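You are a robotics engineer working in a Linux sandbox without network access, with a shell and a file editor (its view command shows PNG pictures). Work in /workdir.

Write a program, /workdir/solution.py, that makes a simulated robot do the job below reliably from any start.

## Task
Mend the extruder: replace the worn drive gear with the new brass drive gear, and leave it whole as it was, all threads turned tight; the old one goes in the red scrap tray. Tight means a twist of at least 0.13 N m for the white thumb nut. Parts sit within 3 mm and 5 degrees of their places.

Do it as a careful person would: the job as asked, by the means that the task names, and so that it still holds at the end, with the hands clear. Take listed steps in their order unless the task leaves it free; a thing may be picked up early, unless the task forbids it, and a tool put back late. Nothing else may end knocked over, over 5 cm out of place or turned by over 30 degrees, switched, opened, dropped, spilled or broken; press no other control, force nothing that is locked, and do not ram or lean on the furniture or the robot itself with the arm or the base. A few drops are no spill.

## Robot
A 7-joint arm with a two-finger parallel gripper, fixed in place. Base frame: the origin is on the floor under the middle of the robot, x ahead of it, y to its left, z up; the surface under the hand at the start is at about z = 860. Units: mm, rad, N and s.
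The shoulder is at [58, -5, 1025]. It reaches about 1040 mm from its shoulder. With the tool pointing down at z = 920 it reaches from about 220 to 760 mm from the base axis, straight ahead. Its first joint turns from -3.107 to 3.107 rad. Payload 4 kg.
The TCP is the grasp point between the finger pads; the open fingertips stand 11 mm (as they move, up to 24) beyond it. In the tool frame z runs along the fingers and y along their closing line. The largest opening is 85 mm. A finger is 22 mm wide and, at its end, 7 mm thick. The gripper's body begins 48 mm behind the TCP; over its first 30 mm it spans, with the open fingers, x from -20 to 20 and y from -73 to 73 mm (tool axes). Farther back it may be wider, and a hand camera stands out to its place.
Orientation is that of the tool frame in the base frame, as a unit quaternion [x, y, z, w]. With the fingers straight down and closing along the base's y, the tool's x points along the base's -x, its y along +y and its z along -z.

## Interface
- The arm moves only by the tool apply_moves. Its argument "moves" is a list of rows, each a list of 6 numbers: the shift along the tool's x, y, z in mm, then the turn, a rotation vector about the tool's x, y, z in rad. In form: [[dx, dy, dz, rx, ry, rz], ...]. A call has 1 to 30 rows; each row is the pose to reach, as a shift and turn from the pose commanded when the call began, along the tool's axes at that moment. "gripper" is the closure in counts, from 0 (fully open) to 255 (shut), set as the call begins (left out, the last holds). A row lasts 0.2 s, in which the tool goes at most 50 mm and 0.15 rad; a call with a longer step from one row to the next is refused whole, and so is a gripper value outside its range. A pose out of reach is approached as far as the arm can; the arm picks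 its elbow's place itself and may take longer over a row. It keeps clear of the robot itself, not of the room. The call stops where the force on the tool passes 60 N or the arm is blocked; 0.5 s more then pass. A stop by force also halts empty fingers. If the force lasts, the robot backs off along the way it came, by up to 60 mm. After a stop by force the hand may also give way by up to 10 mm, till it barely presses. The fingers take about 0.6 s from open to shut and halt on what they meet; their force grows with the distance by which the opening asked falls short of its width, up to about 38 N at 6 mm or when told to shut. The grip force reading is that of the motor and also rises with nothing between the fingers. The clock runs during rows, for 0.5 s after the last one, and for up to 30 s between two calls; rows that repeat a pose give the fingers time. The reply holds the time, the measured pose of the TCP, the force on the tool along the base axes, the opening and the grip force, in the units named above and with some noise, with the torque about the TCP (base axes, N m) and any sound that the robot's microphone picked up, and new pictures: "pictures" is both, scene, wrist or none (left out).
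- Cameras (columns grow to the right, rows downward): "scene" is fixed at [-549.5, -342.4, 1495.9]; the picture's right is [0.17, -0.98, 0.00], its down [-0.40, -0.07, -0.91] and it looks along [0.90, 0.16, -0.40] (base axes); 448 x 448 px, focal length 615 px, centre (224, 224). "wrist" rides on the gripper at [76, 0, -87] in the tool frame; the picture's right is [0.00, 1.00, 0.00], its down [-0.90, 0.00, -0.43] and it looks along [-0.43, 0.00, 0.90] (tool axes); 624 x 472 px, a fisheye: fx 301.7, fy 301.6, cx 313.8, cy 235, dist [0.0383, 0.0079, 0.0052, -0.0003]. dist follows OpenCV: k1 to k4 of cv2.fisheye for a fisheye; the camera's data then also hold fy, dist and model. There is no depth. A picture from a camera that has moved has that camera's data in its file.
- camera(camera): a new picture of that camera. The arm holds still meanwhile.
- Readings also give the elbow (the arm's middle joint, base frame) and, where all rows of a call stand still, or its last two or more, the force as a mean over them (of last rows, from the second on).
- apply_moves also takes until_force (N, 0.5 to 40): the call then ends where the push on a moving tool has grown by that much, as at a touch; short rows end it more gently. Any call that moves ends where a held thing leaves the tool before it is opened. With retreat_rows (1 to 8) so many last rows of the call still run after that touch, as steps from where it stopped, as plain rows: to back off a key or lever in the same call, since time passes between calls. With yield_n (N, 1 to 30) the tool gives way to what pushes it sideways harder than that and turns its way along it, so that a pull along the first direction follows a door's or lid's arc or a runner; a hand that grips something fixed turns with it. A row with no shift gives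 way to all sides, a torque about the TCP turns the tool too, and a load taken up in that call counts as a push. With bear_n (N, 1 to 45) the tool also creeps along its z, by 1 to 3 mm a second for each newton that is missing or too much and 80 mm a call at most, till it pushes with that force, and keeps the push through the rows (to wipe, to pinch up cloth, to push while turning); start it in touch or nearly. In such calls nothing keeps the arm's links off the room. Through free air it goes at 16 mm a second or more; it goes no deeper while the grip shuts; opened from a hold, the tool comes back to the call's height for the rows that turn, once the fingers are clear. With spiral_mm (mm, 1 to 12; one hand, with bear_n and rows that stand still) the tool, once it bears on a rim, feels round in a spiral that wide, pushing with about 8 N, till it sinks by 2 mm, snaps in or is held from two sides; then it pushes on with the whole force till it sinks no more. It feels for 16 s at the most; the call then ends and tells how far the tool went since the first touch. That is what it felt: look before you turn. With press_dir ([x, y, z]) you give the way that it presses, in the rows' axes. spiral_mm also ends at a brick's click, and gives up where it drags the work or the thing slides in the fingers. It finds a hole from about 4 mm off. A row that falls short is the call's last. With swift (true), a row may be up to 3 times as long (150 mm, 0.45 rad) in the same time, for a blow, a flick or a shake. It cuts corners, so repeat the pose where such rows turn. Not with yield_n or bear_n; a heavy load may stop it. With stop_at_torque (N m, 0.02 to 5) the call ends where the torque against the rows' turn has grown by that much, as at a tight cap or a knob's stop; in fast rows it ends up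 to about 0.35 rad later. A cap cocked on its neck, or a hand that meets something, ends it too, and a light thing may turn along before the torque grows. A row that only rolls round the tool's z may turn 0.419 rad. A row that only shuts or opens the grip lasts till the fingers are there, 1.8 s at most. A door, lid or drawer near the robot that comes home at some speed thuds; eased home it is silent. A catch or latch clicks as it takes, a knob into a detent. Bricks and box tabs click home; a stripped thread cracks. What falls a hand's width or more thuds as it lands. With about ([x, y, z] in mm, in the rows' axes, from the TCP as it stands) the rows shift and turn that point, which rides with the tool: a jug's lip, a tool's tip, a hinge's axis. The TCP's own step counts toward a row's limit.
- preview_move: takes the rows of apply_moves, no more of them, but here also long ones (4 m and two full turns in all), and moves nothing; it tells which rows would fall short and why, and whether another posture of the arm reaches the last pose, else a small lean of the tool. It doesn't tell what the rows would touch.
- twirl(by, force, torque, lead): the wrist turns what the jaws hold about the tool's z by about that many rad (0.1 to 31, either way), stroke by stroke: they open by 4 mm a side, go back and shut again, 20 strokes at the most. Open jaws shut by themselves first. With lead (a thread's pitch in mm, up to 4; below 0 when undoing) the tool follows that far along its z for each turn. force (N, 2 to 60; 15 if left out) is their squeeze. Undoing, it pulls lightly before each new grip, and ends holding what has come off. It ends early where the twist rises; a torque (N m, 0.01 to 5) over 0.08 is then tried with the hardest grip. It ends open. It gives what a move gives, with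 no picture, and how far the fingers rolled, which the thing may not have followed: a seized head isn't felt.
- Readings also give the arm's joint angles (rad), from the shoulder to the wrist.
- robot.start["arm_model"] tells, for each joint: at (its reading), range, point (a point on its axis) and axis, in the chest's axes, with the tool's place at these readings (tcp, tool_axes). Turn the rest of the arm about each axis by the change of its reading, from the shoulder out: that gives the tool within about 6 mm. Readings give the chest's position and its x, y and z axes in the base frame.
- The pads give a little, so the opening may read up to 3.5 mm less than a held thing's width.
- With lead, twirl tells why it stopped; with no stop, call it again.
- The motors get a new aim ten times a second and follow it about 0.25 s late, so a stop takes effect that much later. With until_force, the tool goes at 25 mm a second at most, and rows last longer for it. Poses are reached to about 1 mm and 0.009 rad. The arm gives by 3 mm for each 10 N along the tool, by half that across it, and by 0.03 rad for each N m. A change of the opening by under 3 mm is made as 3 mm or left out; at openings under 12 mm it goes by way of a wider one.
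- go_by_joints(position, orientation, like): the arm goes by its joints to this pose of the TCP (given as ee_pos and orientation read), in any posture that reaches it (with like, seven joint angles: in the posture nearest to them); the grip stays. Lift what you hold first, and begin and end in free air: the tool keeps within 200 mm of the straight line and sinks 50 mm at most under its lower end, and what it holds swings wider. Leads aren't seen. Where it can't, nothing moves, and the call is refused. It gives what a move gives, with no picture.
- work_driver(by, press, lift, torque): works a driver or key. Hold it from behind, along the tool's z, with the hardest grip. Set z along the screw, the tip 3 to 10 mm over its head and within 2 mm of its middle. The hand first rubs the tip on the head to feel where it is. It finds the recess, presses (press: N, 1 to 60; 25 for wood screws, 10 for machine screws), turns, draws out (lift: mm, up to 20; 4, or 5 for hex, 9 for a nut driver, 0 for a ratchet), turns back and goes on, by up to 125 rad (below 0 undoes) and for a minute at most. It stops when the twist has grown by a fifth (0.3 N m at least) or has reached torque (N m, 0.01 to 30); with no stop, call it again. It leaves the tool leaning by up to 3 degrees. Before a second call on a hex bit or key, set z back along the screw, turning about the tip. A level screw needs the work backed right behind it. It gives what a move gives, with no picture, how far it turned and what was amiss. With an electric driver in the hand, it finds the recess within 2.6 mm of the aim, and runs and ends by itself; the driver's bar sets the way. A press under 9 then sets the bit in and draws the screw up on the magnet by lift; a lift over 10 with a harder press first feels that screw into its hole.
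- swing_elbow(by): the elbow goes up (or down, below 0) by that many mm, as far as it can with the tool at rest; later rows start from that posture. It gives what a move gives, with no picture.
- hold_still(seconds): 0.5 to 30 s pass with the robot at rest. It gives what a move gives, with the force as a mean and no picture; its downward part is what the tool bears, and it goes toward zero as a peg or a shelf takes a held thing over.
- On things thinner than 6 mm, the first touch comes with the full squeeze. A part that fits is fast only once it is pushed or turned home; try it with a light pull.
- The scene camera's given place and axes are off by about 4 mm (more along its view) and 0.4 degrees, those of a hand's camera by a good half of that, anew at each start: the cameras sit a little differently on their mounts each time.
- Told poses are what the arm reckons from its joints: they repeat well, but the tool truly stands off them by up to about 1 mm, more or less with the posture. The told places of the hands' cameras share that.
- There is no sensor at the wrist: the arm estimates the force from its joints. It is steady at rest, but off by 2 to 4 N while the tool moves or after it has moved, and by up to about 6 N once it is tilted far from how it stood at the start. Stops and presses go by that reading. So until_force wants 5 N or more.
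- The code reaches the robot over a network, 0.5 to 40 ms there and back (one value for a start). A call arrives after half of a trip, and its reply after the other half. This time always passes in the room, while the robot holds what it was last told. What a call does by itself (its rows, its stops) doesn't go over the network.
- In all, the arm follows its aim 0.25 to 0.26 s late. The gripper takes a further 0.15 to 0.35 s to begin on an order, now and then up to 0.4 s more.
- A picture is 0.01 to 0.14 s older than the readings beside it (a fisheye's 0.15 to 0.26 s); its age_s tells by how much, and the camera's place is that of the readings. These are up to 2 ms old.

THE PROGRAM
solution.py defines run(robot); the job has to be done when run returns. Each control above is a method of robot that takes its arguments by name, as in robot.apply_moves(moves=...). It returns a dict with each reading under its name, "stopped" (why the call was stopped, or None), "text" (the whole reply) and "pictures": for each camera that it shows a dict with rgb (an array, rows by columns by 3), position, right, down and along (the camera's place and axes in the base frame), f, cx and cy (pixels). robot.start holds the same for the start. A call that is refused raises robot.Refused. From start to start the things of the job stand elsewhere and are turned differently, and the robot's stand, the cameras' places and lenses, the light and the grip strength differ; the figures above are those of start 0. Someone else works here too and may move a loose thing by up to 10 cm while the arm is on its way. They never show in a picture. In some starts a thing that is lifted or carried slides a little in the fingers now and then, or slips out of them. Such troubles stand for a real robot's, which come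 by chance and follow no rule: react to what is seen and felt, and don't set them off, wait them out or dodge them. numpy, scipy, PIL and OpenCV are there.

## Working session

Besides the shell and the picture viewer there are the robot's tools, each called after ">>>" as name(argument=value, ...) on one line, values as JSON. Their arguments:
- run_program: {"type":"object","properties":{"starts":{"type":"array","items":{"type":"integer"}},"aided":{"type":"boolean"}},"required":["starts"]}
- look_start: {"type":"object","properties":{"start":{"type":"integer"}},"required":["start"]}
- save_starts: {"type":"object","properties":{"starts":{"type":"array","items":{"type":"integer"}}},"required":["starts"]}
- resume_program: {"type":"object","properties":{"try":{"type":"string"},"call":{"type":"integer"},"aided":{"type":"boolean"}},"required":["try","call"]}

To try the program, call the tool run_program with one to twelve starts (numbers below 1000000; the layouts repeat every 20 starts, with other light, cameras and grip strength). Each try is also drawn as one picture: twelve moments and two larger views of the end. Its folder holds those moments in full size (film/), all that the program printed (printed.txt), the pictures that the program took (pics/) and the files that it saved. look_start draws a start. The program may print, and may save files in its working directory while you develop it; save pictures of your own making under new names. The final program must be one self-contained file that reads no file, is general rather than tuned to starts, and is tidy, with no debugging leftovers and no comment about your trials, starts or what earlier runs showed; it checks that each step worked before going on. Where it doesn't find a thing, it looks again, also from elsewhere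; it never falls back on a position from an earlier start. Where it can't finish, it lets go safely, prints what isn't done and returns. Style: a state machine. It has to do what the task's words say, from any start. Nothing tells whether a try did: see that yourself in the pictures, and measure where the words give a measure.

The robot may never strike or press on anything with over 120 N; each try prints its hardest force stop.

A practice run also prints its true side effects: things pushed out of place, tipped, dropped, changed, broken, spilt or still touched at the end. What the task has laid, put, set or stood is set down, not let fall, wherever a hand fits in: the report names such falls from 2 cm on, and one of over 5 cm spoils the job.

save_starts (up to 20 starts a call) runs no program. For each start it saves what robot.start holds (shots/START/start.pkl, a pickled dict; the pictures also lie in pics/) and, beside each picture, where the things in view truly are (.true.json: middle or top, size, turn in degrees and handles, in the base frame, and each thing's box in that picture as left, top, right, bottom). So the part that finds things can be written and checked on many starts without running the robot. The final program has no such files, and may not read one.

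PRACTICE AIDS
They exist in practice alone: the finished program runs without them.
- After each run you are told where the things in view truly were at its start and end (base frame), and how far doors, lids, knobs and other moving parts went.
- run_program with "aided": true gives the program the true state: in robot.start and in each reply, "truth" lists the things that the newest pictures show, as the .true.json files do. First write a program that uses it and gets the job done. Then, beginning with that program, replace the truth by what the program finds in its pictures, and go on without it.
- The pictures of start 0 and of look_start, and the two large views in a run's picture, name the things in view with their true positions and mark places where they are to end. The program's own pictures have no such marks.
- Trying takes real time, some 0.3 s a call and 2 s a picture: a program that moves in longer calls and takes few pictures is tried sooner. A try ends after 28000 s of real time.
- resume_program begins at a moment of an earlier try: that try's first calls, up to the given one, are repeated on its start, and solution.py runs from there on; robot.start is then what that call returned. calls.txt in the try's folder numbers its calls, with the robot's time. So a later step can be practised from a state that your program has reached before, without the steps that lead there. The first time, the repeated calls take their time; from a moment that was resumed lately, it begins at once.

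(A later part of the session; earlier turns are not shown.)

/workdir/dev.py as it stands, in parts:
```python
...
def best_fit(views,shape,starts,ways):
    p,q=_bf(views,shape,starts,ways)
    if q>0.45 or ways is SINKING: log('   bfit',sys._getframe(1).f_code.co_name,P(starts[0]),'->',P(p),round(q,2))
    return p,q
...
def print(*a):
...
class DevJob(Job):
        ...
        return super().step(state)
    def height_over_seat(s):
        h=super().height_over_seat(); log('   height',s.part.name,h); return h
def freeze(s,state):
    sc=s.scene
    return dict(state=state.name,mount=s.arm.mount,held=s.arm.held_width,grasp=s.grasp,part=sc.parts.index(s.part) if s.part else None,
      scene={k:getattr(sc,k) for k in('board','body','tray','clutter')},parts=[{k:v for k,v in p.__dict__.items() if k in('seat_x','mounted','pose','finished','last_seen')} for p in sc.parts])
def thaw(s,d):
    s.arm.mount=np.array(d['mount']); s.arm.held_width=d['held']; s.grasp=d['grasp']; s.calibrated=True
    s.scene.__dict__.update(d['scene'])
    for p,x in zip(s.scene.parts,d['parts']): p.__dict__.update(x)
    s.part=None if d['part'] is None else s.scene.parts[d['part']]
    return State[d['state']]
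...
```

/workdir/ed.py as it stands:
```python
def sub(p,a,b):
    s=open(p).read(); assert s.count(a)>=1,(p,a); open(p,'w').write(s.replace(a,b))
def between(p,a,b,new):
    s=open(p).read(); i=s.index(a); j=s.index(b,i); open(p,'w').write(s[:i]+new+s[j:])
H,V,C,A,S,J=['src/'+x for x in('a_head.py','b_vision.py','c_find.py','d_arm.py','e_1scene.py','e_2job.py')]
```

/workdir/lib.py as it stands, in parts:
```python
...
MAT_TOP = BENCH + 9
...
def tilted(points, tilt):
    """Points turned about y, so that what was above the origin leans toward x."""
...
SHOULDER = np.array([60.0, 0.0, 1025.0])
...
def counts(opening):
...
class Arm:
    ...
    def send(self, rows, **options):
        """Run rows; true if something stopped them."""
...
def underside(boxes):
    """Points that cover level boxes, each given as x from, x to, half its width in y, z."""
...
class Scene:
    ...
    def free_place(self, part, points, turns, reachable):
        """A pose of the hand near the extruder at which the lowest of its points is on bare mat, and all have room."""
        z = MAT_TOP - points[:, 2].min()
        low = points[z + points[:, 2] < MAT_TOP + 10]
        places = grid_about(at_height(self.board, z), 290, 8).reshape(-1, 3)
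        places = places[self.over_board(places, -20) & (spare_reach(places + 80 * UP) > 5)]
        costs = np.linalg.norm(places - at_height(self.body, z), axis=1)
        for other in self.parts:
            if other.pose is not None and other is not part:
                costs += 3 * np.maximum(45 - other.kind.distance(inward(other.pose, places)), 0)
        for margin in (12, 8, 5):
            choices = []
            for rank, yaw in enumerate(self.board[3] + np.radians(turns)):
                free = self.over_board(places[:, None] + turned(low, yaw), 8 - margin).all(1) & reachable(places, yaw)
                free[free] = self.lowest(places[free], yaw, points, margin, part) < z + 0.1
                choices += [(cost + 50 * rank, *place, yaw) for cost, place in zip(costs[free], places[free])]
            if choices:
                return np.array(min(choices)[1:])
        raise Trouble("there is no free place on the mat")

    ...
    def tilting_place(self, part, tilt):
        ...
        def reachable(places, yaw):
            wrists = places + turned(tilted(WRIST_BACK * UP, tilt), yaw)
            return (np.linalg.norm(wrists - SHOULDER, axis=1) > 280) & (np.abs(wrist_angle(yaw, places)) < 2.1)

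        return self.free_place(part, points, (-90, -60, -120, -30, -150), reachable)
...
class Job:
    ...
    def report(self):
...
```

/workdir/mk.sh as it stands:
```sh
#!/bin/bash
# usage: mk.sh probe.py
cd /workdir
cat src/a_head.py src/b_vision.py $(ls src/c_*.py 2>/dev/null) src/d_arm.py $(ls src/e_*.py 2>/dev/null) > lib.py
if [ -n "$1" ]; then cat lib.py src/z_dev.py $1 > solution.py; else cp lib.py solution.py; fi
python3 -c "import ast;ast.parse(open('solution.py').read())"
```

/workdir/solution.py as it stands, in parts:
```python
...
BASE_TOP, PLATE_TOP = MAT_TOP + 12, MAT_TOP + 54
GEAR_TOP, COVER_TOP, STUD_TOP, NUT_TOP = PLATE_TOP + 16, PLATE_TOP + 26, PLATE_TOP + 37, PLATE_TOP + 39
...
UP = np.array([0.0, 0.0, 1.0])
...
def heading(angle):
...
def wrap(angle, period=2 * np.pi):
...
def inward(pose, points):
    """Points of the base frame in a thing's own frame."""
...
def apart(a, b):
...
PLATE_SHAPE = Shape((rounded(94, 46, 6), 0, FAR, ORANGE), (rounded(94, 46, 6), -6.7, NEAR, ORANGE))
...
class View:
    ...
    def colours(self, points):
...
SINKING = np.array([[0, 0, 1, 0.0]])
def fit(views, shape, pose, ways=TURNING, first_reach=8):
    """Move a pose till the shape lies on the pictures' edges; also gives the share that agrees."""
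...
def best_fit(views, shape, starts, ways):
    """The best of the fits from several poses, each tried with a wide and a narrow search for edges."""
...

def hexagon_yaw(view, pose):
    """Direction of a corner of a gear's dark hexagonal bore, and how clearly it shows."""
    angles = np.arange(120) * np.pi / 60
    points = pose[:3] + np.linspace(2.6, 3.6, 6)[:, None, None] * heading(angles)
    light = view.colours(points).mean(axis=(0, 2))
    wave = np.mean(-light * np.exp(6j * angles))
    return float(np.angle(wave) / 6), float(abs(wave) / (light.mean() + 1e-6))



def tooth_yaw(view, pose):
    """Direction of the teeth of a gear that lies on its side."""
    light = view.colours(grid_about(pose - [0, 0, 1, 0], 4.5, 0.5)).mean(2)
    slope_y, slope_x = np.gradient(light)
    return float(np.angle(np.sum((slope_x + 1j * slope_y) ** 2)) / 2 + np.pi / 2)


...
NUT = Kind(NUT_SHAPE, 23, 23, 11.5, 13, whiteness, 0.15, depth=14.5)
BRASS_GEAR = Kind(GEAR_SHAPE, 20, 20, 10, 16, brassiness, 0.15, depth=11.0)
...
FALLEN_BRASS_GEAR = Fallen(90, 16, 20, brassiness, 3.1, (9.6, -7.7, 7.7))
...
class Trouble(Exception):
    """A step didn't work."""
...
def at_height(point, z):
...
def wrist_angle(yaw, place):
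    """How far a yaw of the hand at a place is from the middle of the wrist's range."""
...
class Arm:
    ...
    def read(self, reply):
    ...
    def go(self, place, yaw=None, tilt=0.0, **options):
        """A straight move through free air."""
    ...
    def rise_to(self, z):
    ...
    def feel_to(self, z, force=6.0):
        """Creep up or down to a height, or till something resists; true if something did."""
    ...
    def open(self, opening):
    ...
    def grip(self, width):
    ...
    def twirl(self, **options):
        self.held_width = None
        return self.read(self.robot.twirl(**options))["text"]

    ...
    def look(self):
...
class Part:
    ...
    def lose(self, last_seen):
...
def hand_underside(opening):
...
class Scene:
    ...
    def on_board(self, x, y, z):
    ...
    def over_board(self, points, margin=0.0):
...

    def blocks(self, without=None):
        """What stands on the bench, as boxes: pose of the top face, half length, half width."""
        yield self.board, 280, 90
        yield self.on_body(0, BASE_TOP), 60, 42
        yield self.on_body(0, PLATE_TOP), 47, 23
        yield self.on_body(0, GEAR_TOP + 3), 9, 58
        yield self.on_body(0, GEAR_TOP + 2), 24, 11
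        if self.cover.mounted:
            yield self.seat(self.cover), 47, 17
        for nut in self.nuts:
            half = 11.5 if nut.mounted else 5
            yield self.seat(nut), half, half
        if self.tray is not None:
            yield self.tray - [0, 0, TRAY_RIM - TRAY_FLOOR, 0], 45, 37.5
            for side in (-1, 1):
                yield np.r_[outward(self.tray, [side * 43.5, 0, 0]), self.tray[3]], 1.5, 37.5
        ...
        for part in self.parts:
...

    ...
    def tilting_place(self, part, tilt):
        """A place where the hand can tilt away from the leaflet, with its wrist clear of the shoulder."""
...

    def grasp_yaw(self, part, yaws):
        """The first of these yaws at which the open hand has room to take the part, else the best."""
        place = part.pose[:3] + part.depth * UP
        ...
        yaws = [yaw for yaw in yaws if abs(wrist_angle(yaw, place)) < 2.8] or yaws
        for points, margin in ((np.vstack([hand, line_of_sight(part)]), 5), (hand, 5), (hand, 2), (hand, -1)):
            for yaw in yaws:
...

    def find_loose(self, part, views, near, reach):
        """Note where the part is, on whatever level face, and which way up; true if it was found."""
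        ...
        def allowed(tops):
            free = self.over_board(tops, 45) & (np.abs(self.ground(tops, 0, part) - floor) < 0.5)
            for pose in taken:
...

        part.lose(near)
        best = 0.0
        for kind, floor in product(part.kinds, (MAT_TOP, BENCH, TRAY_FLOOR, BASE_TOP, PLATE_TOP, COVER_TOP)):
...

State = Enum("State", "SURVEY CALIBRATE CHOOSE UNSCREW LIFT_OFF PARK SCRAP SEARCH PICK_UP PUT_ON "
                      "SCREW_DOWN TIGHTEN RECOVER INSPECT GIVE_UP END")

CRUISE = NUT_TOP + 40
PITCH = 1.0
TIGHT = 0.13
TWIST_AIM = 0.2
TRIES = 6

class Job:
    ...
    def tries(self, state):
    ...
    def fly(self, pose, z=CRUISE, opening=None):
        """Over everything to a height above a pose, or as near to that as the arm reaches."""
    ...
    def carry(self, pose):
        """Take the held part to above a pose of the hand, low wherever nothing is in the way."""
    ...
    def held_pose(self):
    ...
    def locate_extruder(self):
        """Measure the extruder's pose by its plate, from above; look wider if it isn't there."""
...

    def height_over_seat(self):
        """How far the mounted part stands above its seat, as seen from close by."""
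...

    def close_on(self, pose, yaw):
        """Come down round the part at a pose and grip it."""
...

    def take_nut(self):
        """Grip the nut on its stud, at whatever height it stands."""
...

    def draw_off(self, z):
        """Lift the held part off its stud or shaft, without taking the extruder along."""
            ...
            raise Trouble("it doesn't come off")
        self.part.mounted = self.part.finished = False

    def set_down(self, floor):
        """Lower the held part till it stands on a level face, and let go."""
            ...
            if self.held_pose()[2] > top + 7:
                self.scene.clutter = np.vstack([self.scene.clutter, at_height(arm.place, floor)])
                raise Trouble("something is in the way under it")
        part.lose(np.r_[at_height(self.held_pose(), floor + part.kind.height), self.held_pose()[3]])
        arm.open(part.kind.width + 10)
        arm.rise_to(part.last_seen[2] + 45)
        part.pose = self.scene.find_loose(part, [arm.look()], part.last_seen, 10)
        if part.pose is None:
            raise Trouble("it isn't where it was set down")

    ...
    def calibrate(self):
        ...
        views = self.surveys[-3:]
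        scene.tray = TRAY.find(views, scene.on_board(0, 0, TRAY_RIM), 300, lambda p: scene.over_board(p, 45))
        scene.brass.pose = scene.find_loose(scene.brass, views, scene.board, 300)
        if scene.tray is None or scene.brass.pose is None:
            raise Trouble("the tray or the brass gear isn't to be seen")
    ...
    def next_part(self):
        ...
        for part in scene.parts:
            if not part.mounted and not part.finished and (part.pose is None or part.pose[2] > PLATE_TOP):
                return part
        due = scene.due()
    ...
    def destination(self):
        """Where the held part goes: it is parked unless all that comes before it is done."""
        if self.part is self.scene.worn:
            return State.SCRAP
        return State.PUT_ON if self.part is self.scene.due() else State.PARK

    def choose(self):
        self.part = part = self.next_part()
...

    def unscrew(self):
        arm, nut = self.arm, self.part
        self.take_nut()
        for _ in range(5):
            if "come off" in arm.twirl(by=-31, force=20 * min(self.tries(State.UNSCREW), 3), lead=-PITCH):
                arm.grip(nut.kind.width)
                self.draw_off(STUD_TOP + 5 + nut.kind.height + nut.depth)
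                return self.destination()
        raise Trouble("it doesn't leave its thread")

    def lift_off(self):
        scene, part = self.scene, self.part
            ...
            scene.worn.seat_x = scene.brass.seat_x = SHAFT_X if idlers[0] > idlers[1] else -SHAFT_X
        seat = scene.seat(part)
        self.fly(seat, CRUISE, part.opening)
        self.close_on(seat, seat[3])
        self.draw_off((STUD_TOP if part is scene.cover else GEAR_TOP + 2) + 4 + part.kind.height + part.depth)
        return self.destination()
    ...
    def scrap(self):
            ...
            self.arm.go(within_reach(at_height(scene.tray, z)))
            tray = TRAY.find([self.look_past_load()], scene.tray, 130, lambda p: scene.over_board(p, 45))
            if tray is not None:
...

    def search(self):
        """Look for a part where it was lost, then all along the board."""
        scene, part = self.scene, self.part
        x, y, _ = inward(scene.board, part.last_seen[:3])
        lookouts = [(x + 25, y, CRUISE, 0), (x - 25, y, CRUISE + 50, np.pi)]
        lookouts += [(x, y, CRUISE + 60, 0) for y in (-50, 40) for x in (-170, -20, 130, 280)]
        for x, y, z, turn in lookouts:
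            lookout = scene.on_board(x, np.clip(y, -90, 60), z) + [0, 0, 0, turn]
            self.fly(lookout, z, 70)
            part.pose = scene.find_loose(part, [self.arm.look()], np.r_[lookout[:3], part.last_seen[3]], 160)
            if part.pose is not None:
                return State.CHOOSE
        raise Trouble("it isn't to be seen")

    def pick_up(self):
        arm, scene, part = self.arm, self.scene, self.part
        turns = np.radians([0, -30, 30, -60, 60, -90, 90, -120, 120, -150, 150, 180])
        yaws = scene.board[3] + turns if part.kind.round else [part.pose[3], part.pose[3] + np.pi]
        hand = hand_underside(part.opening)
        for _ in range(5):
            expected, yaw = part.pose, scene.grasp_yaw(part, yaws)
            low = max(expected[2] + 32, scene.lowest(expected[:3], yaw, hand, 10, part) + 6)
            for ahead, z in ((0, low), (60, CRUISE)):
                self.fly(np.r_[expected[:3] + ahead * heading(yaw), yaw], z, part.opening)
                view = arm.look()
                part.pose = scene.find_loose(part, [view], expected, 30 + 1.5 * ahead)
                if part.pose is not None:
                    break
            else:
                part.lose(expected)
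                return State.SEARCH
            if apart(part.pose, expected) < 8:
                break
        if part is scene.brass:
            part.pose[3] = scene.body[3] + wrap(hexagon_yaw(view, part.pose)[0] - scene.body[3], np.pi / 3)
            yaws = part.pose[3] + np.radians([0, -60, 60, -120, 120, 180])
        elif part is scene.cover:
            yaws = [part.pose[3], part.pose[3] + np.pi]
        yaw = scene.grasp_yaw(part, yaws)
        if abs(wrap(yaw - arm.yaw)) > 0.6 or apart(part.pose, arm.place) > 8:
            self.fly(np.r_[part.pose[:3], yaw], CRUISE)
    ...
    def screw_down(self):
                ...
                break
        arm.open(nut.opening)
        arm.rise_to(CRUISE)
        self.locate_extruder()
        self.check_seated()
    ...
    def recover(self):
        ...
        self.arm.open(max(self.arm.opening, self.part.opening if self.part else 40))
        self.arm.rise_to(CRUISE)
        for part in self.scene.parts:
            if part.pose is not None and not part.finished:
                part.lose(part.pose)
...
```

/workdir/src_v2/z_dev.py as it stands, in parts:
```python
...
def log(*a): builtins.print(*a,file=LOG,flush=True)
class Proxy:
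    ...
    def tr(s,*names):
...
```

```bash
cd /workdir && for d in runs/016_start{1,20,23,4,35}; do echo $d; grep -A4 "STATE SCREW_DOWN" $d/log.txt | sed -E 's/ypr.*Tz/Tz/; s/q37 \S+ \S+//; s/\{by:/{/; s/force://; s/lead:\S*//' | cut -c1-200 | grep -v "^--"; done; grep -h -B6 "STATE SCREW_DOWN" runs/016_start1/log.txt | cut -c1-200
```

```text
runs/016_start1
STATE SCREW_DOWN first thumb nut t 757.2 call 264 grasp [  0.6  -0.  -13.9   0. ] pose None body [ 465.1 -273.1  923.   215.4]
#265 twirl {31,20,torque:0.2, | t 820.4 p [494.7, -251.9, 979.3] Tz -0.13 w 34.8 0.1  fingers rolled: 17.279 ; strokes: 6
#266 twirl {31,20,torque:0.2, | t 891.0 p [495.1, -251.3, 977.0] Tz 0.1 w 34.8 0.0  fingers rolled: 15.708 ; strokes: 6
#267 twirl {31,20,torque:0.2, | t 928.4 p [494.7, -252.6, 976.0] Tz -0.01 w 34.3 0.0  fingers rolled: 4.73 ; strokes: 4 ; stopped: the twist at the wrist rose to the torque asked for
#268 mv {gripper:146,n:1,end:[0.0,0.0,0.0,0.0,0.0,0.0]} | t 929.6 p [494.7, -252.6, 976.0] Tz -0.01 w 37.5 0.0  
STATE SCREW_DOWN second thumb nut t 987.8 call 329 grasp [  0.2  -0.3 -13.9   0. ] pose None body [ 465.6 -272.5  923.   215.8]
#330 twirl {31,20,torque:0.2, | t 1051.4 p [436.2, -293.1, 978.1] Tz -0.13 w 34.3 0.1  fingers rolled: 17.453 ; strokes: 6
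#331 twirl {31,20,torque:0.2, | t 1121.5 p [436.6, -293.8, 975.6] Tz -0.1 w 34.3 0.1  fingers rolled: 15.708 ; strokes: 6
#332 twirl {31,20,torque:0.2, | t 1158.7 p [435.7, -293.4, 975.6] Tz 0.09 w 33.5 0.0  fingers rolled: 4.712 ; strokes: 4 ; stopped: the twist at the wrist rose to the torque asked for
#333 mv {gripper:146,n:1,end:[0.0,0.0,0.0,0.0,0.0,0.0]} | t 1160.0 p [435.7, -293.3, 975.6] Tz 0.07 w 36.7 0.0  
runs/016_start20
STATE SCREW_DOWN first thumb nut t 656.5 call 208 grasp [ -0.1  -0.5 -14.4   0. ] pose None body [ 613.5 -139.1  923.   236.1]
#209 twirl {31,20,torque:0.2, | t 719.4 p [634.4, -108.9, 979.4] Tz 0.0 w 34.7 0.1  fingers rolled: 16.755 ; strokes: 6
#210 twirl {31,20,torque:0.2, | t 789.8 p [634.5, -108.5, 978.0] Tz 0.05 w 34.7 0.1  fingers rolled: 15.708 ; strokes: 6
#211 twirl {31,20,torque:0.2, | t 827.3 p [635.2, -108.7, 977.5] Tz -0.05 w 34.4 0.1  fingers rolled: 5.149 ; strokes: 4 ; stopped: the twist at the wrist rose to the torque asked for
#212 mv {gripper:146,n:1,end:[0.0,0.0,0.0,0.0,0.0,0.0]} | t 828.5 p [635.2, -108.7, 977.5] Tz -0.05 w 37.6 0.1  
STATE SCREW_DOWN second thumb nut t 876.6 call 267 grasp [  0.3  -0.4 -14.3   0. ] pose None body [ 614.5 -138.7  923.   236.6]
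#268 twirl {31,20,torque:0.2, | t 939.5 p [595.1, -168.7, 980.4] Tz -0.04 w 34.7 0.0  fingers rolled: 17.104 ; strokes: 6
#269 twirl {31,20,torque:0.2, | t 1010.1 p [594.6, -168.2, 979.6] Tz -0.04 w 34.4 0.0  fingers rolled: 15.708 ; strokes: 6
#270 twirl {31,20,torque:0.2, | t 1047.2 p [594.1, -168.3, 979.8] Tz -0.06 w 34.4 0.0  fingers rolled: 4.712 ; strokes: 4 ; stopped: the twist at the wrist rose to the torque asked for
#271 mv {gripper:146,n:1,end:[0.0,0.0,0.0,0.0,0.0,0.0]} | t 1048.4 p [594.1, -168.3, 979.8] Tz -0.07 w 37.3 0.0  
runs/016_start23
STATE SCREW_DOWN first thumb nut t 804.1 call 292 grasp [  0.1   0.  -14.    0. ] pose None body [ 513.2 -241.7  923.   235.2]
#293 twirl {31,20,torque:0.2, | t 868.6 p [534.0, -211.1, 980.1] Tz 0.03 w 34.7 0.1  fingers rolled: 17.453 ; strokes: 6
#294 twirl {31,20,torque:0.2, | t 939.8 p [534.0, -211.2, 978.1] Tz 0.1 w 34.7 0.2  fingers rolled: 15.708 ; strokes: 6
#295 twirl {31,20,torque:0.2, | t 976.6 p [534.1, -211.4, 977.4] Tz -0.13 w 34.4 0.1  fingers rolled: 4.712 ; strokes: 4 ; stopped: the twist at the wrist rose to the torque asked for
#296 mv {gripper:146,n:1,end:[0.0,0.0,0.0,0.0,0.0,0.0]} | t 978.1 p [534.1, -211.4, 977.4] Tz -0.14 w 37.6 0.1  
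STATE SCREW_DOWN second thumb nut t 1019.0 call 340 grasp [  0.5  -0.1 -14.1   0. ] pose None body [ 513.7 -240.9  923.   235.5]
#341 twirl {31,20,torque:0.2, | t 1083.0 p [492.9, -270.9, 979.6] Tz -0.01 w 34.7 0.0  fingers rolled: 17.628 ; strokes: 6
#342 twirl {31,20,torque:0.2, | t 1154.2 p [493.0, -270.9, 978.0] Tz -0.05 w 34.7 0.0  fingers rolled: 15.708 ; strokes: 6
#343 twirl {31,20,torque:0.2, | t 1191.4 p [492.9, -271.5, 977.1] Tz -0.02 w 34.7 0.0  fingers rolled: 4.276 ; strokes: 4 ; stopped: the twist at the wrist rose to the torque asked for
#344 mv {gripper:146,n:1,end:[0.0,0.0,0.0,0.0,0.0,0.0]} | t 1192.1 p [492.9, -271.5, 977.1] Tz -0.02 w 34.7 0.0  
runs/016_start4
STATE SCREW_DOWN first thumb nut t 638.3 call 198 grasp [ -0.    0.1 -13.8   0. ] pose None body [ 643.6 -258.   923.   216.6]
#199 twirl {31,20,torque:0.2, | t 700.1 p [672.9, -236.2, 979.5] Tz -0.08 w 34.8 0.1  fingers rolled: 16.406 ; strokes: 6
#200 twirl {31,20,torque:0.2, | t 770.1 p [672.9, -236.3, 978.2] Tz -0.08 w 34.8 0.2  fingers rolled: 15.708 ; strokes: 6
#201 twirl {31,20,torque:0.2, | t 808.2 p [672.9, -236.5, 978.2] Tz -0.18 w 34.4 0.0  fingers rolled: 5.62 ; strokes: 4 ; stopped: the twist at the wrist rose to the torque asked for
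#202 mv {gripper:146,n:1,end:[0.0,0.0,0.0,0.0,0.0,0.0]} | t 809.5 p [672.9, -236.5, 978.2] Tz -0.17 w 37.2 0.0  
STATE SCREW_DOWN second thumb nut t 853.2 call 249 grasp [  0.3   0.1 -14.6   0. ] pose None body [ 644.4 -257.7  923.   217.2]
#250 twirl {31,20,torque:0.2, | t 915.7 p [615.3, -279.4, 979.3] Tz -0.2 w 34.8 0.0  fingers rolled: 16.755 ; strokes: 6
#251 twirl {31,20,torque:0.2, | t 985.8 p [614.8, -279.7, 977.7] Tz -0.01 w 34.8 0.1  fingers rolled: 15.708 ; strokes: 6
#252 twirl {31,20,torque:0.2, | t 1024.1 p [614.6, -280.2, 977.3] Tz 0.0 w 34.4 0.0  fingers rolled: 5.166 ; strokes: 4 ; stopped: the twist at the wrist rose to the torque asked for
#253 mv {gripper:146,n:1,end:[0.0,0.0,0.0,0.0,0.0,0.0]} | t 1025.4 p [614.6, -280.1, 977.3] Tz 0.0 w 37.6 0.1  
runs/016_start35
STATE SCREW_DOWN first thumb nut t 717.9 call 248 grasp [  0.3  -0.1 -14.2   0. ] pose None body [ 560.4 -146.6  923.   217.3]
#249 twirl {31,20,torque:0.2, | t 780.6 p [588.8, -124.4, 978.7] Tz 0.03 w 34.4 0.1  fingers rolled: 16.755 ; strokes: 6
#250 twirl {31,20,torque:0.2, | t 851.2 p [589.5, -124.1, 978.1] Tz -0.03 w 34.4 0.0  fingers rolled: 15.708 ; strokes: 6
#251 twirl {31,20,torque:0.2, | t 889.3 p [589.6, -124.1, 977.3] Tz -0.07 w 34.4 0.0  fingers rolled: 5.166 ; strokes: 4 ; stopped: the twist at the wrist rose to the torque asked for
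#252 mv {gripper:146,n:1,end:[0.0,0.0,0.0,0.0,0.0,0.0]} | t 890.5 p [589.6, -124.1, 977.3] Tz -0.08 w 37.1 0.0  
STATE SCREW_DOWN second thumb nut t 933.8 call 299 grasp [ -0.1   0.  -14.5   0. ] pose None body [ 561.2 -146.6  923.   217.6]
#300 twirl {31,20,torque:0.2, | t 997.2 p [532.0, -168.4, 978.9] Tz -0.13 w 34.4 0.0  fingers rolled: 17.104 ; strokes: 6
#301 twirl {31,20,torque:0.2, | t 1068.1 p [532.1, -168.9, 978.2] Tz -0.03 w 34.4 0.0  fingers rolled: 15.708 ; strokes: 6
#302 twirl {31,20,torque:0.2, | t 1105.7 p [531.4, -168.9, 977.7] Tz -0.09 w 33.9 0.0  fingers rolled: 5.166 ; strokes: 4 ; stopped: the twist at the wrist rose to the torque asked for
#303 mv {gripper:146,n:1,end:[0.0,0.0,0.0,0.0,0.0,0.0]} | t 1106.9 p [531.4, -168.9, 977.7] Tz -0.1 w 36.8 0.0  
#261 picture
   fit put_on [ 494.5 -252.   979.  -144.7] -> [ 494.5 -252.   979.4 -144.7] 0.64
   fit put_on [ 465.1 -273.1  923.   215.4] -> [ 465.2 -273.9  923.   217. ] 0.71
#262 mv {n:1,end:[-0.18,0.11,3.44,-0.0,-0.0,-0.0]} | t 754.8 p [495.1, -251.4, 990.2] ypr [-144.6   -0.3    0.3] F [-0.4, -0.5, 1.1] Tz -0.09 w 22.7 38.0 q37 -0.564 0.895 
#263 mv {n:1,end:[-0.26,0.18,0.21,0.0,0.0,-0.0]} | t 755.5 p [495.0, -251.6, 989.4] ypr [-144.7   -0.3    0.3] F [-0.3, -0.3, 1.0] Tz -0.1 w 22.7 37.0 q37 -0.564 0.895 
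#264 mv {until_force:6.0,n:6,end:[0.06,-0.05,10.24,0.0,0.0,0.0]} | t 757.2 p [494.6, -251.9, 981.6] ypr [-144.4   -0.1    0.2] F [-0.9, -1.8, 4.9] Tz -0.07 w 22.7 37.9 q37 -0.562 0.899 
STATE SCREW_DOWN first thumb nut t 757.2 call 264 grasp [  0.6  -0.  -13.9   0. ] pose None body [ 465.1 -273.1  923.   215.4]
--
#324 mv {n:1,end:[0.6,0.47,3.75,0.0,0.0,-0.0]} | t 982.1 p [437.1, -294.0, 989.2] ypr [-144.     0.3   -0.1] F [-0.3, -0.7, 0.6] Tz -0.31 w 22.7 37.8 q37 -0.052 1.278 
#325 mv {n:1,end:[-0.12,-0.28,-0.45,-0.0,-0.0,0.0]} | t 982.8 p [437.3, -293.6, 989.5] ypr [-144.     0.3   -0. ] F [0.1, -0.5, 0.7] Tz -0.28 w 22.7 38.1 q37 -0.051 1.276 
#326 mv {n:1,end:[-0.36,-0.16,-0.27,-0.0,-0.0,0.0]} | t 983.6 p [436.5, -292.9, 990.4] ypr [-144.    -0.2    0.2] F [-0.2, -0.3, 0.1] Tz -0.13 w 22.7 37.6 q37 -0.049 1.269 
#327 mv {n:1,end:[-0.21,0.46,0.27,0.0,0.0,0.0]} | t 984.4 p [437.0, -294.5, 990.3] ypr [-144.3   -0.1   -0.1] F [-0.3, -0.4, -0.6] Tz 0.1 w 22.7 37.9 q37 -0.047 1.269 
#328 mv {until_force:6.0,n:7,end:[0.01,0.03,11.05,0.0,0.0,0.0]} | t 986.3 p [436.9, -294.0, 985.4] ypr [-144.3   -0.1   -0.1] F [-1.0, -0.2, 0.8] Tz 0.09 w 22.7 37.6 q37 -0.047 1.267 stopped in row 6:
#329 mv {until_force:6.0,n:4,end:[0.01,0.02,6.15,0.0,0.0,0.0]} | t 987.8 p [436.4, -293.4, 982.1] ypr [-144.3   -0.1   -0.1] F [-1.0, 0.7, 1.0] Tz 0.04 w 22.7 37.7 q37 -0.049 1.267 stopped in row 4: t
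STATE SCREW_DOWN second thumb nut t 987.8 call 329 grasp [  0.2  -0.3 -13.9   0. ] pose None body [ 465.6 -272.5  923.   215.8]
```

```bash
cd /workdir && cat > e3.py <<'EOF'
from ed import *
sub(S,'''        part.lose(near)
        best = 0.0''','''        part.pose, part.kind, best = None, part.kinds[0], 0.0''')
between(S,'    def grasp_yaw','        for points, margin in','''    def grasp_yaw(self, part):
        """The first of the yaws that fit a loose part at which the open hand has room, else the best."""
        place = part.pose[:3] + part.depth * UP
        hand = hand_underside(part.opening)
        step = 60 if part.kind is BRASS_GEAR else 30 if part.kind.round else 180
        yaws = part.pose[3] + np.radians(sorted(range(step - 180, 181, step), key=abs))
        yaws = yaws[np.abs(wrist_angle(yaws, place)) < 2.8]
''')
sub(A,'''        return self.read(self.robot.twirl(**options))["text"]''','''        return self.read(self.robot.twirl(**options))''')
sub(J,'''UNSCREW LIFT_OFF PARK SCRAP SEARCH PICK_UP PUT_ON "
                      "SCREW_DOWN''','''UNSCREW LIFT_OFF PARK SCRAP SEARCH PICK_UP TURN_UP "
                      "PUT_ON SCREW_DOWN''')
sub(J,'''PITCH = 1.0
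''','''PITCH = 1.0
STEEPEST = np.radians(72)
''')
sub(J,'TRIES = 6','TRIES = 8')
between(J,'    def height_over_seat','    def close_on','''    def seen_mounted(self):
        """Look from close by whether the part is on its stud or shaft, and note how far over its seat."""
        scene, part = self.scene, self.part
        for z in (NUT_TOP + 34 if part.kind is NUT else NUT_TOP + 24, CRUISE + 10):
            self.fly(scene.seat(part), z, part.opening)
            view = self.arm.look()
            body, share = fit([view], PLATE_SHAPE, scene.body)
            if share > 0.6:
                scene.body = body
            starts = [scene.seat(part) + [0, 0, height, 0] for height in (0, 5, 10, 17)]
            pose = best_fit([view], part.kind.shape, starts, SINKING)[0]
            found = part.kind.best([view], [pose])[0]
            if found is not None and apart(found, pose) < 2:
                part.mounted, part.raised = True, pose[2] - part.seat_top
                return True
        part.lose(scene.seat(part))
        return False

    def check_seated(self, slack=2.2):
        if not self.seen_mounted():
            raise Trouble("it isn't at its seat")
        if abs(self.part.raised) > slack:
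            raise Trouble(f"it stands {self.part.raised:.1f} mm over its seat")

''')
between(J,'    def take_nut','    def draw_off','''    def take_mounted(self):
        """Grip the part on its stud or shaft, at the height at which it was last seen."""
        pose = self.scene.seat(self.part) + [0, 0, max(self.part.raised, 0.0), 0]
        self.fly(pose, self.arm.place[2], self.part.opening)
        self.close_on(pose, pose[3])

    def take_nut(self):
        self.locate_extruder()
        self.check_seated(slack=12)
        self.take_mounted()

    def wind(self, way, **options):
        """Twirl the gripped nut down (way 1) or up (-1) its stud, level with it; gives why that ended."""
        arm, seat = self.arm, self.scene.seat(self.part)
        z, lowest = arm.place[2], seat[2] + self.part.depth
        for _ in range(5):
            reply = arm.twirl(by=31 * way, lead=PITCH * way, **options)
            if reply["stopped"]:
                return reply["stopped"]
            z = np.clip(z - PITCH * reply["fingers rolled"] / (2 * np.pi), lowest, lowest + 6)
            arm.go(at_height(arm.place, z))
        return "the thread has no end"

''')
sub(J,'''        self.part.mounted = self.part.finished = False

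    def set_down''','''        self.part.mounted = self.part.finished = False

    def set_down''')
sub(J,'np.vstack([self.scene.clutter, at_height(arm.place, floor)])','np.vstack([self.scene.clutter, arm.place[:2]])')
sub(J,'''        part.lose(np.r_[at_height(self.held_pose(), floor + part.kind.height), self.held_pose()[3]])''','''        part.lose(np.r_[at_height(self.held_pose(), top), self.held_pose()[3]])''')
sub(J,'''        arm.rise_to(part.last_seen[2] + 45)
        part.pose = self.scene.find_loose(part, [arm.look()], part.last_seen, 10)
        if part.pose is None:
''','''        arm.rise_to(top + 45)
        if not self.scene.find_loose(part, [arm.look()], part.last_seen, 10):
''')
sub(J,'''lambda p: scene.over_board(p, 45))
        scene.brass.pose = scene.find_loose(scene.brass, views, scene.board, 300)
        if scene.tray is None or scene.brass.pose is None:''','''scene.near_board)[0]
        if scene.tray is None or not scene.find_loose(scene.brass, views, scene.board, 300):''')
sub(J,'130, lambda p: scene.over_board(p, 45))','130, scene.near_board)[0]')
sub(S,'''    def blocks(self''','''    def near_board(self, points):
        return self.over_board(points, 45)

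    def blocks(self''')
sub(S,'free = self.over_board(tops, 45) &','free = self.near_board(tops) &')
sub(J,'''            if not part.mounted and not part.finished and (part.pose is None or part.pose[2] > PLATE_TOP):
''','''            astray = part.pose is None or part.pose[2] > PLATE_TOP or part.kind.lean
            if astray and not part.mounted and not part.finished:
''')
sub(J,'''            return State.SCRAP
        return State.PUT_ON if''','''            return State.SCRAP
        if self.part.kind.lean:
            return State.TURN_UP
        return State.PUT_ON if''')
between(J,'    def unscrew','    def lift_off','''    def unscrew(self):
        nut = self.part
        self.take_nut()
        outcome = self.wind(-1, force=20 * min(self.tries(State.UNSCREW), 3))
        if "come off" not in outcome:
            raise Trouble(outcome)
        self.arm.grip(nut.kind.width)
        self.draw_off(STUD_TOP + 7 + nut.kind.height + nut.depth)
        return self.destination()

''')
sub(J,'''        seat = scene.seat(part)
        self.fly(seat, CRUISE, part.opening)
        self.close_on(seat, seat[3])
''','''        self.take_mounted()
''')
between(J,'    def search','    def aim','''    def search(self):
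        """Look for a part on its seat and where it was lost, then all along the board."""
        scene, part = self.scene, self.part
        if apart(part.last_seen, scene.seat(part)) < 15 and self.seen_mounted():
            return State.CHOOSE
        x, y, _ = inward(scene.board, part.last_seen[:3])
        lookouts = [(x + 25, y, CRUISE, 0), (x - 25, y, CRUISE + 50, np.pi)]
        lookouts += [(x, y, CRUISE + 60, 0) for y in (-50, 40) for x in (-170, -20, 130, 280)]
        for x, y, z, turn in lookouts:
            lookout = scene.on_board(x, np.clip(y, -90, 60), z) + [0, 0, 0, turn]
            self.fly(lookout, z, 70)
            if scene.find_loose(part, [self.arm.look()], np.r_[lookout[:3], part.last_seen[3]], 160):
                return State.CHOOSE
        raise Trouble("it isn't to be seen")

    def look_closely(self):
        """Measure a loose part's pose from where the hand will take it, else from higher up; true if seen."""
        scene, part = self.scene, self.part
        expected, yaw = part.pose, scene.grasp_yaw(part)
        low = max(expected[2] + 32, scene.lowest(expected[:3], yaw, hand_underside(part.opening), 10, part) + 6)
        for ahead, z in ((0, low), (60, CRUISE)):
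            self.fly(np.r_[expected[:3] + ahead * heading(yaw), yaw], z, part.opening)
            view = self.arm.look()
            if scene.find_loose(part, [view], expected, 30 + 1.5 * ahead):
                if part.kind is BRASS_GEAR:
                    part.pose[3] = scene.body[3] + wrap(hexagon_yaw(view, part.pose) - scene.body[3], np.pi / 3)
                elif part.kind is FALLEN_BRASS_GEAR:
                    part.pose[3] = tooth_yaw(view, part.pose)
                elif part.kind.round:
                    part.pose[3] = scene.board[3]
                return True
        part.lose(expected)
        return False

    def pick_up(self):
        arm, part = self.arm, self.part
        for _ in range(4):
            expected, kind = part.pose, part.kind
            if not self.look_closely():
                return State.SEARCH
            if apart(part.pose, expected) < 8 and part.kind is kind:
                break
        yaw = self.scene.grasp_yaw(part)
        if abs(wrap(yaw - arm.yaw)) > 0.6 or apart(part.pose, arm.place) > 8:
            self.fly(np.r_[part.pose[:3], yaw], CRUISE)
        self.close_on(part.pose, yaw)
        part.pose = None
        if not part.kind.lean:
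            view = arm.look()
            pose = part.kind.best([view], [self.held_pose()])[0]
            if pose is not None:
                self.grasp = np.r_[inward(arm.pose, pose[:3]), wrap(pose[3] - arm.yaw)]
            if part.kind is BRASS_GEAR:
                self.grasp[3] = wrap(hexagon_yaw(view, self.held_pose()) - arm.yaw, np.pi / 3)
            elif part.kind is NUT:
                self.grasp[3] = 0.0
        return self.destination()

    def turn_up(self):
        """Put a fallen part on the mat with the hand tilted, so that it stands up, or more nearly so."""
        arm, part = self.arm, self.part
        hub_behind = part in self.scene.nuts and not part.kind.round and abs(self.grasp[3]) > np.pi / 2
        tilt = 0.0 if hub_behind else min(part.kind.lean, STEEPEST)
        pose = self.scene.tilting_place(part, tilt)
        self.carry(pose)
        arm.go(at_height(pose, max(arm.place[2], pose[2] + 40)), pose[3], tilt)
        arm.feel_to(pose[2] - 3)
        part.lose(pose)
        arm.open(part.opening)
        arm.rise_to(CRUISE)
        arm.go(arm.place)
        return State.SEARCH

''')
between(J,'''        for _ in range(5):
            if "stopped" in arm.twirl''','''        arm.open(nut.opening)
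        arm.rise_to(CRUISE)
        self.locate''','''        self.wind(1, force=20, torque=TWIST_AIM)
''')
sub(J,'''        self.arm.rise_to(CRUISE)
        for part in self.scene.parts:''','''        self.arm.rise_to(CRUISE)
        self.arm.go(self.arm.place)
        for part in self.scene.parts:''')
between(V,'def hexagon_yaw','def tooth_yaw','''def hexagon_yaw(view, pose):
    """Direction of a corner of a gear's dark hexagonal bore."""
    angles = np.arange(120) * np.pi / 60
    points = pose[:3] + np.linspace(2.6, 3.6, 6)[:, None, None] * heading(angles)
    light = view.colours(points).mean(axis=(0, 2))
    return float(np.angle(np.mean(-light * np.exp(6j * angles))) / 6)


''')
D='src/z_dev.py'
sub(D,'''    def height_over_seat(s):
        h=super().height_over_seat(); log('   height',s.part.name,h); return h''','''    def seen_mounted(s):
        h=super().seen_mounted(); log('   height',s.part.name,s.part.raised if h else 99); return h
    def look_closely(s):
        h=super().look_closely(); log('   close',s.part.name,P(s.part.pose),'lean',np.degrees(s.part.kind.lean)); s.robot.tr(s.part.name.split()[-1] if 'nut' in s.part.name else s.part.name.split()[0]); return h''')
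sub(D,"if q>0.45 or ways is SINKING: log('   bfit',sys._getframe(1).f_code.co_name,","if q>0.5 or ways is SINKING: log('   bfit',sys._getframe(1).f_code.co_name,'lean%d'%np.degrees(getattr(shape,'lean',0)),")
sub(D,"'finished','last_seen')} for p in sc.parts])","'finished','last_seen','raised')} for p in sc.parts],kinds=[p.kinds.index(p.kind) for p in sc.parts])")
sub(D,"    s.part=None if","    for p,k in zip(s.scene.parts,d['kinds']): p.kind=p.kinds[k]\n    s.part=None if")
EOF
python3 e3.py && ./mk.sh && python3 -m pyflakes solution.py 2>&1 | head; grep -n "hexagon_yaw\|\.find(\|\.best(" solution.py; cat t13.py
```

```text
324:def hexagon_yaw(view, pose):
455:        pose, share = self.best(views, guesses)
834:            pose, share = kind.find(views, np.r_[near[:2], floor + kind.height, near[3]], reach, allowed)
973:            found = part.kind.best([view], [pose])
1070:        scene.tray = TRAY.find(views, scene.on_board(0, 0, TRAY_RIM), 300, lambda p: scene.over_board(p, 45))
1142:            tray = TRAY.find([self.look_past_load()], scene.tray, 130, lambda p: scene.over_board(p, 45))
1186:            part.pose[3] = scene.body[3] + wrap(hexagon_yaw(view, part.pose)[0] - scene.body[3], np.pi / 3)
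1195:        pose = part.kind.best([view], [self.held_pose()])
1198:                pose[3] = arm.yaw + wrap(hexagon_yaw(view, pose)[0] - arm.yaw, np.pi / 3)
from t11 import *
for d in sys.argv[1:]:
    f=pics(d)
    for c in cals(d)[:4]:
        k=f.index(c['f'][0]); 
        V=[L(x) for x in f[k-4:k]+c['f']]; t=time.time()
        m,b,q=solve_mount(V[1:],c['body']); V[0].correct(m)
        pl=np.mean(Match(V[5], PLATE_SHAPE, b, 2).agrees(b))
        tr=lambda n:[t for v in V for t in T(v,n)][0]
        sc=Scene(); sc.board=tr('extruder kit board'); sc.board[2]=869; sc.body=b
        sc.tray=TRAY.find(V[1:4], sc.on_board(0, 0, TRAY_RIM), 300, lambda p: sc.over_board(p, 45))
        sc.brass.pose = sc.find_loose(sc.brass, V[1:4], sc.board, 300)
        sc.note_clutter(V[:4])
        print(d[-7:],round(q,2),round(pl,2),round(apart(sc.tray,tr('scrap tray')),1),round(apart(sc.brass.pose,tr('brass drive gear')),1),round(time.time()-t,1),end=' ')
        if c['f']==cals(d)[0]['f']:
          for part in (*sc.nuts,sc.cover):
            part.mounted=False; p=sc.parking_place(part); part.pose=p-[0,0,part.depth,0]; print(inward(sc.board,p[:3])[:2].round(),round(np.degrees(p[3]-sc.board[3])),end=' ')
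          t=time.time(); p=sc.tilting_place(sc.brass,np.radians(65)); print('tilt',inward(sc.board,p[:3]).round(),round(np.degrees(p[3]-sc.board[3])),round(time.time()-t,1),end='')
        print()Traceback (most recent call last):
  File "/workdir/e3.py", line 211, in <module>
    sub(D,'''    def height_over_seat(s):
    ~~~^^^^^^^^^^^^^^^^^^^^^^^^^^^^^^^^^^
            h=super().height_over_seat(); log('   height',s.part.name,h); return h''','''    def seen_mounted(s):
            ^^^^^^^^^^^^^^^^^^^^^^^^^^^^^^^^^^^^^^^^^^^^^^^^^^^^^^^^^^^^^^^^^^^^^^^^^^^^^^^^^^^^^^^^^^^^^^^^^^^^^
            h=super().seen_mounted(); log('   height',s.part.name,s.part.raised if h else 99); return h
            ^^^^^^^^^^^^^^^^^^^^^^^^^^^^^^^^^^^^^^^^^^^^^^^^^^^^^^^^^^^^^^^^^^^^^^^^^^^^^^^^^^^^^^^^^^^
        def look_closely(s):
        ^^^^^^^^^^^^^^^^^^^^
            h=super().look_closely(); log('   close',s.part.name,P(s.part.pose),'lean',np.degrees(s.part.kind.lean)); s.robot.tr(s.part.name.split()[-1] if 'nut' in s.part.name else s.part.name.split()[0]); return h''')
            ^^^^^^^^^^^^^^^^^^^^^^^^^^^^^^^^^^^^^^^^^^^^^^^^^^^^^^^^^^^^^^^^^^^^^^^^^^^^^^^^^^^^^^^^^^^^^^^^^^^^^^^^^^^^^^^^^^^^^^^^^^^^^^^^^^^^^^^^^^^^^^^^^^^^^^^^^^^^^^^^^^^^^^^^^^^^^^^^^^^^^^^^^^^^^^^^^^^^^^^^^^^^^^^
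  File "/workdir/ed.py", line 2, in sub
    s=open(p).read(); assert s.count(a)>=1,(p,a); open(p,'w').write(s.replace(a,b))
                             ^^^^^^^^^^^^^
AssertionError: ('src/z_dev.py', "    def height_over_seat(s):\n        h=super().height_over_seat(); log('   height',s.part.name,h); return h")
```

```bash
cd /workdir && python3 - <<'EOF'
s=open('e3.py').read(); s=s[s.index("D='src/z_dev.py'"):]
s=s.replace("D='src/z_dev.py'","from ed import *\nD='dev.py'").replace('sub(D,"if q>0.45','sub("src/z_dev.py","if q>0.45')
exec(s)
EOF
cat > p12.py <<'EOF'

class Inject(DevJob):
    plan=None
    def setup(s):
        k=int(round(s.scene.body[0]+s.scene.body[1]))%2
        s.plan={'first thumb nut':['drop','t0','t30','flip'] if k else ['t0','flip','t45'],'brass gear':['t0','t25'] if k else ['t20'],
                'cover':['drop'] if k else [],'worn gear':['drop','t0'] if k else ['t20'],'second thumb nut':[]}
        log('PLAN',s.plan)
    def destination(s):
        if s.plan is None: s.setup()
        d=super().destination(); todo=s.plan[s.part.name]; arm,part=s.arm,s.part
        if todo and (not part.kind.lean or (todo[0]=='flip2')):
            what=todo.pop(0); log('INJECT',part.name,what); s.visits.clear()
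            if what=='drop':
                arm.send([np.zeros(6)],gripper=counts(part.kind.width+6)); arm.send([np.zeros(6)],gripper=255)
                log('NOT DROPPED'); return d
            tilt=np.radians(72); drop=0 if 'flip' in what else int(what[1:])
            pose=s.scene.tilting_place(part,tilt); s.carry(pose)
            arm.go(at_height(pose,max(arm.place[2],pose[2]+45)),pose[3],tilt)
            log(s.robot.last['joint angles'])
            arm.feel_to(pose[2]+drop-(3 if drop==0 else 0))
            part.lose(pose); arm.open(part.opening); arm.rise_to(CRUISE); arm.go(arm.place)
            if what=='flip': todo.insert(0,'flip2')
            return State.SEARCH
        return d
    def look_closely(s):
        h=super().look_closely()
        if h and s.plan and s.plan[s.part.name][:1]==['flip2']:
            if abs(s.part.kind.lean-np.pi/2)<.1: s.part.pose[3]+=np.pi
            else: s.plan[s.part.name].pop(0)
        return h
def run(robot):
    r=Proxy(robot); j=Inject(r); r.mount=lambda:j.arm.mount
    state=State.SURVEY
    while state is not State.END:
        if j.scene.brass.finished or r.last['t']>1500 or r.n>1000: log('CUT'); return
        state=j.step(state)
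    j.report()
EOF
./mk.sh "dev.py p12.py" && python3 -m pyflakes lib.py; sed -i 's/sc.tray=TRAY.find(V\[1:4\], sc.on_board(0, 0, TRAY_RIM), 300, lambda p: sc.over_board(p, 45))/sc.tray=TRAY.find(V[1:4], sc.on_board(0, 0, TRAY_RIM), 300, sc.near_board)[0]/; s/sc.brass.pose = sc.find_loose/sc.find_loose/; s/np.radians(65)/STEEPEST/' t13.py && python3 t13.py runs/017_start{26,32,40,41,42,43,47,49} runs/016_start{1,4,35}
```

```text
start26 0.74 0.73 1.2 0.5 1.5 [-107.   28.] 0 [-107.  -28.] 0 [102.  34.] 180 Traceback (most recent call last):
  File "<stdin>", line 3, in <module>
  File "<string>", line 8, in <module>
  File "/workdir/ed.py", line 2, in sub
    s=open(p).read(); assert s.count(a)>=1,(p,a); open(p,'w').write(s.replace(a,b))
                             ^^^^^^^^^^^^^
AssertionError: ('src/z_dev.py', "if q>0.45 or ways is SINKING: log('   bfit',sys._getframe(1).f_code.co_name,")
python3.13: No module named pyflakes
Traceback (most recent call last):
  File "/workdir/t13.py", line 18, in <module>
    t=time.time(); p=sc.tilting_place(sc.brass,STEEPEST); print('tilt',inward(sc.board,p[:3]).round(),round(np.degrees(p[3]-sc.board[3])),round(time.time()-t,1),end='')
                     ~~~~~~~~~~~~~~~~^^^^^^^^^^^^^^^^^^^
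  File "/workdir/lib.py", line 808, in tilting_place
    return self.free_place(part, points, (-90, -60, -120, -30, -150), reachable)
           ~~~~~~~~~~~~~~~^^^^^^^^^^^^^^^^^^^^^^^^^^^^^^^^^^^^^^^^^^^^^^^^^^^^^^
  File "/workdir/lib.py", line 792, in free_place
    raise Trouble("there is no free place on the mat")
lib.Trouble: there is no free place on the mat
```

```bash
cd /workdir && grep -n "q>0.45" dev.py src/z_dev.py | cut -c1-150; python3 - <<'EOF'
from ed import *
D='dev.py'
sub(D,"if q>0.45 or ways is SINKING: log('   bfit',sys._getframe(1).f_code.co_name,","if q>0.5 or ways is SINKING: log('   bfit',sys._getframe(1).f_code.co_name,'lean%d'%np.degrees(getattr(shape,'lean',0)),")
sub(D,"'finished','last_seen')} for p in sc.parts])","'finished','last_seen','raised')} for p in sc.parts],kinds=[p.kinds.index(p.kind) for p in sc.parts])")
sub(D,"    s.part=None if","    for p,k in zip(s.scene.parts,d['kinds']): p.kind=p.kinds[k]\n    s.part=None if")
from lib import *
np.set_printoptions(precision=1,suppress=True)
hand = np.vstack([hand_underside(33), underside([(38, 46, 46, z) for z in range(130, 340, 25)])])
for t in (65,68,70,72):
    p=tilted(hand,np.radians(t)); z=-p[:,2].min(); low=p[p[:,2]+z<12]
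    print(t,z,np.unique(np.c_[low[:,0],low[:,2]+z].round(0),axis=0).tolist())
EOF
```

```text
dev.py:10:    if q>0.45 or ways is SINKING: log('   bfit',sys._getframe(1).f_code.co_name,P(starts[0]),'->',P(p),round(q,2))
65 19.659399382223036 [[-19.0, 7.0], [-16.0, 0.0], [-4.0, 10.0], [-1.0, 4.0], [25.0, 9.0]]
68 18.788199348379383 [[-20.0, 7.0], [-17.0, 0.0], [-5.0, 9.0], [-2.0, 3.0], [24.0, 7.0], [85.0, 10.0]]
70 18.1786365146295 [[-20.0, 7.0], [-18.0, 0.0], [-5.0, 9.0], [-3.0, 2.0], [24.0, 6.0], [85.0, 7.0]]
72 17.546925812490827 [[-21.0, 7.0], [-18.0, 0.0], [-5.0, 8.0], [-3.0, 2.0], [21.0, 12.0], [23.0, 4.0], [49.0, 10.0], [82.0, 11.0], [85.0, 3.0]]
```

```bash
cd /workdir && python3 - <<'EOF'
from ed import *
sub(S,'low = points[z + points[:, 2] < MAT_TOP + 10]','low = points[z + points[:, 2] < MAT_TOP + 1]')
sub(S,'''            return (np.linalg.norm(wrists - SHOULDER, axis=1) > 280) & (np.abs(wrist_angle(yaw, places)) < 2.1)
''','''            return (self.over_board(places, -35) & (np.linalg.norm(wrists - SHOULDER, axis=1) > 280)
                    & (np.abs(wrist_angle(yaw, places)) < 2.1))
''')
EOF
./mk.sh "dev.py p12.py" && python3 t13.py runs/017_start{26,32,40,41,42,43,47,49} runs/016_start{1,4,35}
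cat > lint.py <<'EOF'
import ast,sys,builtins,re
src=open('lib.py').read(); t=ast.parse(src)
defs=set(); 
for n in ast.walk(t):
    if isinstance(n,(ast.FunctionDef,ast.ClassDef)): defs.add(n.name)
    elif isinstance(n,ast.Name) and isinstance(n.ctx,ast.Store): defs.add(n.id)
    elif isinstance(n,ast.arg): defs.add(n.arg)
    elif isinstance(n,ast.alias): defs.add(n.asname or n.name)
    elif isinstance(n,ast.Attribute) and isinstance(n.ctx,ast.Store): defs.add(n.attr)
    elif isinstance(n,ast.ExceptHandler) and n.name: defs.add(n.name)
used={n.id for n in ast.walk(t) if isinstance(n,ast.Name) and isinstance(n.ctx,ast.Load)}|{n.attr for n in ast.walk(t) if isinstance(n,ast.Attribute) and isinstance(n.ctx,ast.Load)}
print('undefined',{n.id for n in ast.walk(t) if isinstance(n,ast.Name)}-defs-set(dir(builtins)))
print('unused',defs-used)
print('own attrs undefined',{n.attr for n in ast.walk(t) if isinstance(n,ast.Attribute) and isinstance(n.value,ast.Name) and n.value.id in('self','arm','scene','part','kind','view','nut')}-defs)
print('long',[i+1 for i,l in enumerate(src.split('\n')) if len(l)>120], len(src.split('\n')))
EOF
python3 lint.py
```

```text
start26 0.74 0.73 1.2 0.5 1.4 [-102.   57.] 0 [-107.   -6.] 0 [-96. -62.] 0 tilt [-209.  -40.   18.] -90 3.2
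start32 0.74 0.82 1.4 1.0 1.4 [-107.   -8.] 0 [67. 24.] 0 [-203.  -26.] 0 tilt [142. -48.  18.] -150 7.2
start40 0.75 0.83 0.5 1.0 1.4 [-192.  -34.] 0 [-11. -34.] 0 [57. 11.] 0 tilt [ 91. -45.  18.] -120 7.3
start41 0.73 0.82 1.7 1.0 1.5 [-68.   0.] 0 [113.  45.] 0 [-74. -62.] 0 tilt [-187.  -40.   18.] -90 3.6
start42 0.75 0.78 1.4 0.6 8.5 [-79.   0.] 0 [102.  34.] 0 [-119.  -51.] 0 tilt [-232.  -28.   18.] -90 3.0
start43 0.74 0.82 1.8 2.6 1.1 [-136.   -2.] 0 [ 46. -22.] 0 [73. 41.] 180 tilt [-186.  -32.   18.] -90 2.6
start47 0.74 0.81 0.8 0.5 1.2 [ 5. 17.] 0 [-10. -57.] 0 [79. 13.] 0 tilt [-197.  -32.   18.] -90 2.9
start49 0.76 0.83 0.2 0.4 1.1 [-12. -34.] 0 [-5. 40.] 0 [68. 21.] 0 tilt [-210.  -36.   18.] -90 1.6
_start1 0.74 0.79 1.2 0.6 1.2 [-68.   0.] 0 [113.  45.] 0 [-74. -62.] 0 tilt [-187.  -40.   18.] -90 2.3
_start1 0.73 0.77 1.2 0.4 1.1 
_start1 0.73 0.79 0.8 0.4 1.2 
_start4 0.76 0.8 0.6 1.6 1.1 [-13.  56.] 0 [-16. -29.] 0 [62. 19.] 0 tilt [-208.  -36.   18.] -90 3.1
start35 0.75 0.81 1.5 0.5 1.2 [-6. 17.] 0 [-197.  -32.] 0 [68. 12.] 0 tilt [ 57. -44.  18.] -120 5.7
start35 0.75 0.8 0.9 0.2 1.5 
undefined set()
unused {'survey', 'unscrew', 'choose', 'screw_down', 'pick_up', 'search', 'put_on', 'recover', 'tighten', '_', 'calibrate', 'inspect', 'give_up', 'scrap', 'turn_up', 'lift_off'}
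own attrs undefined set()
long [] 1365
```

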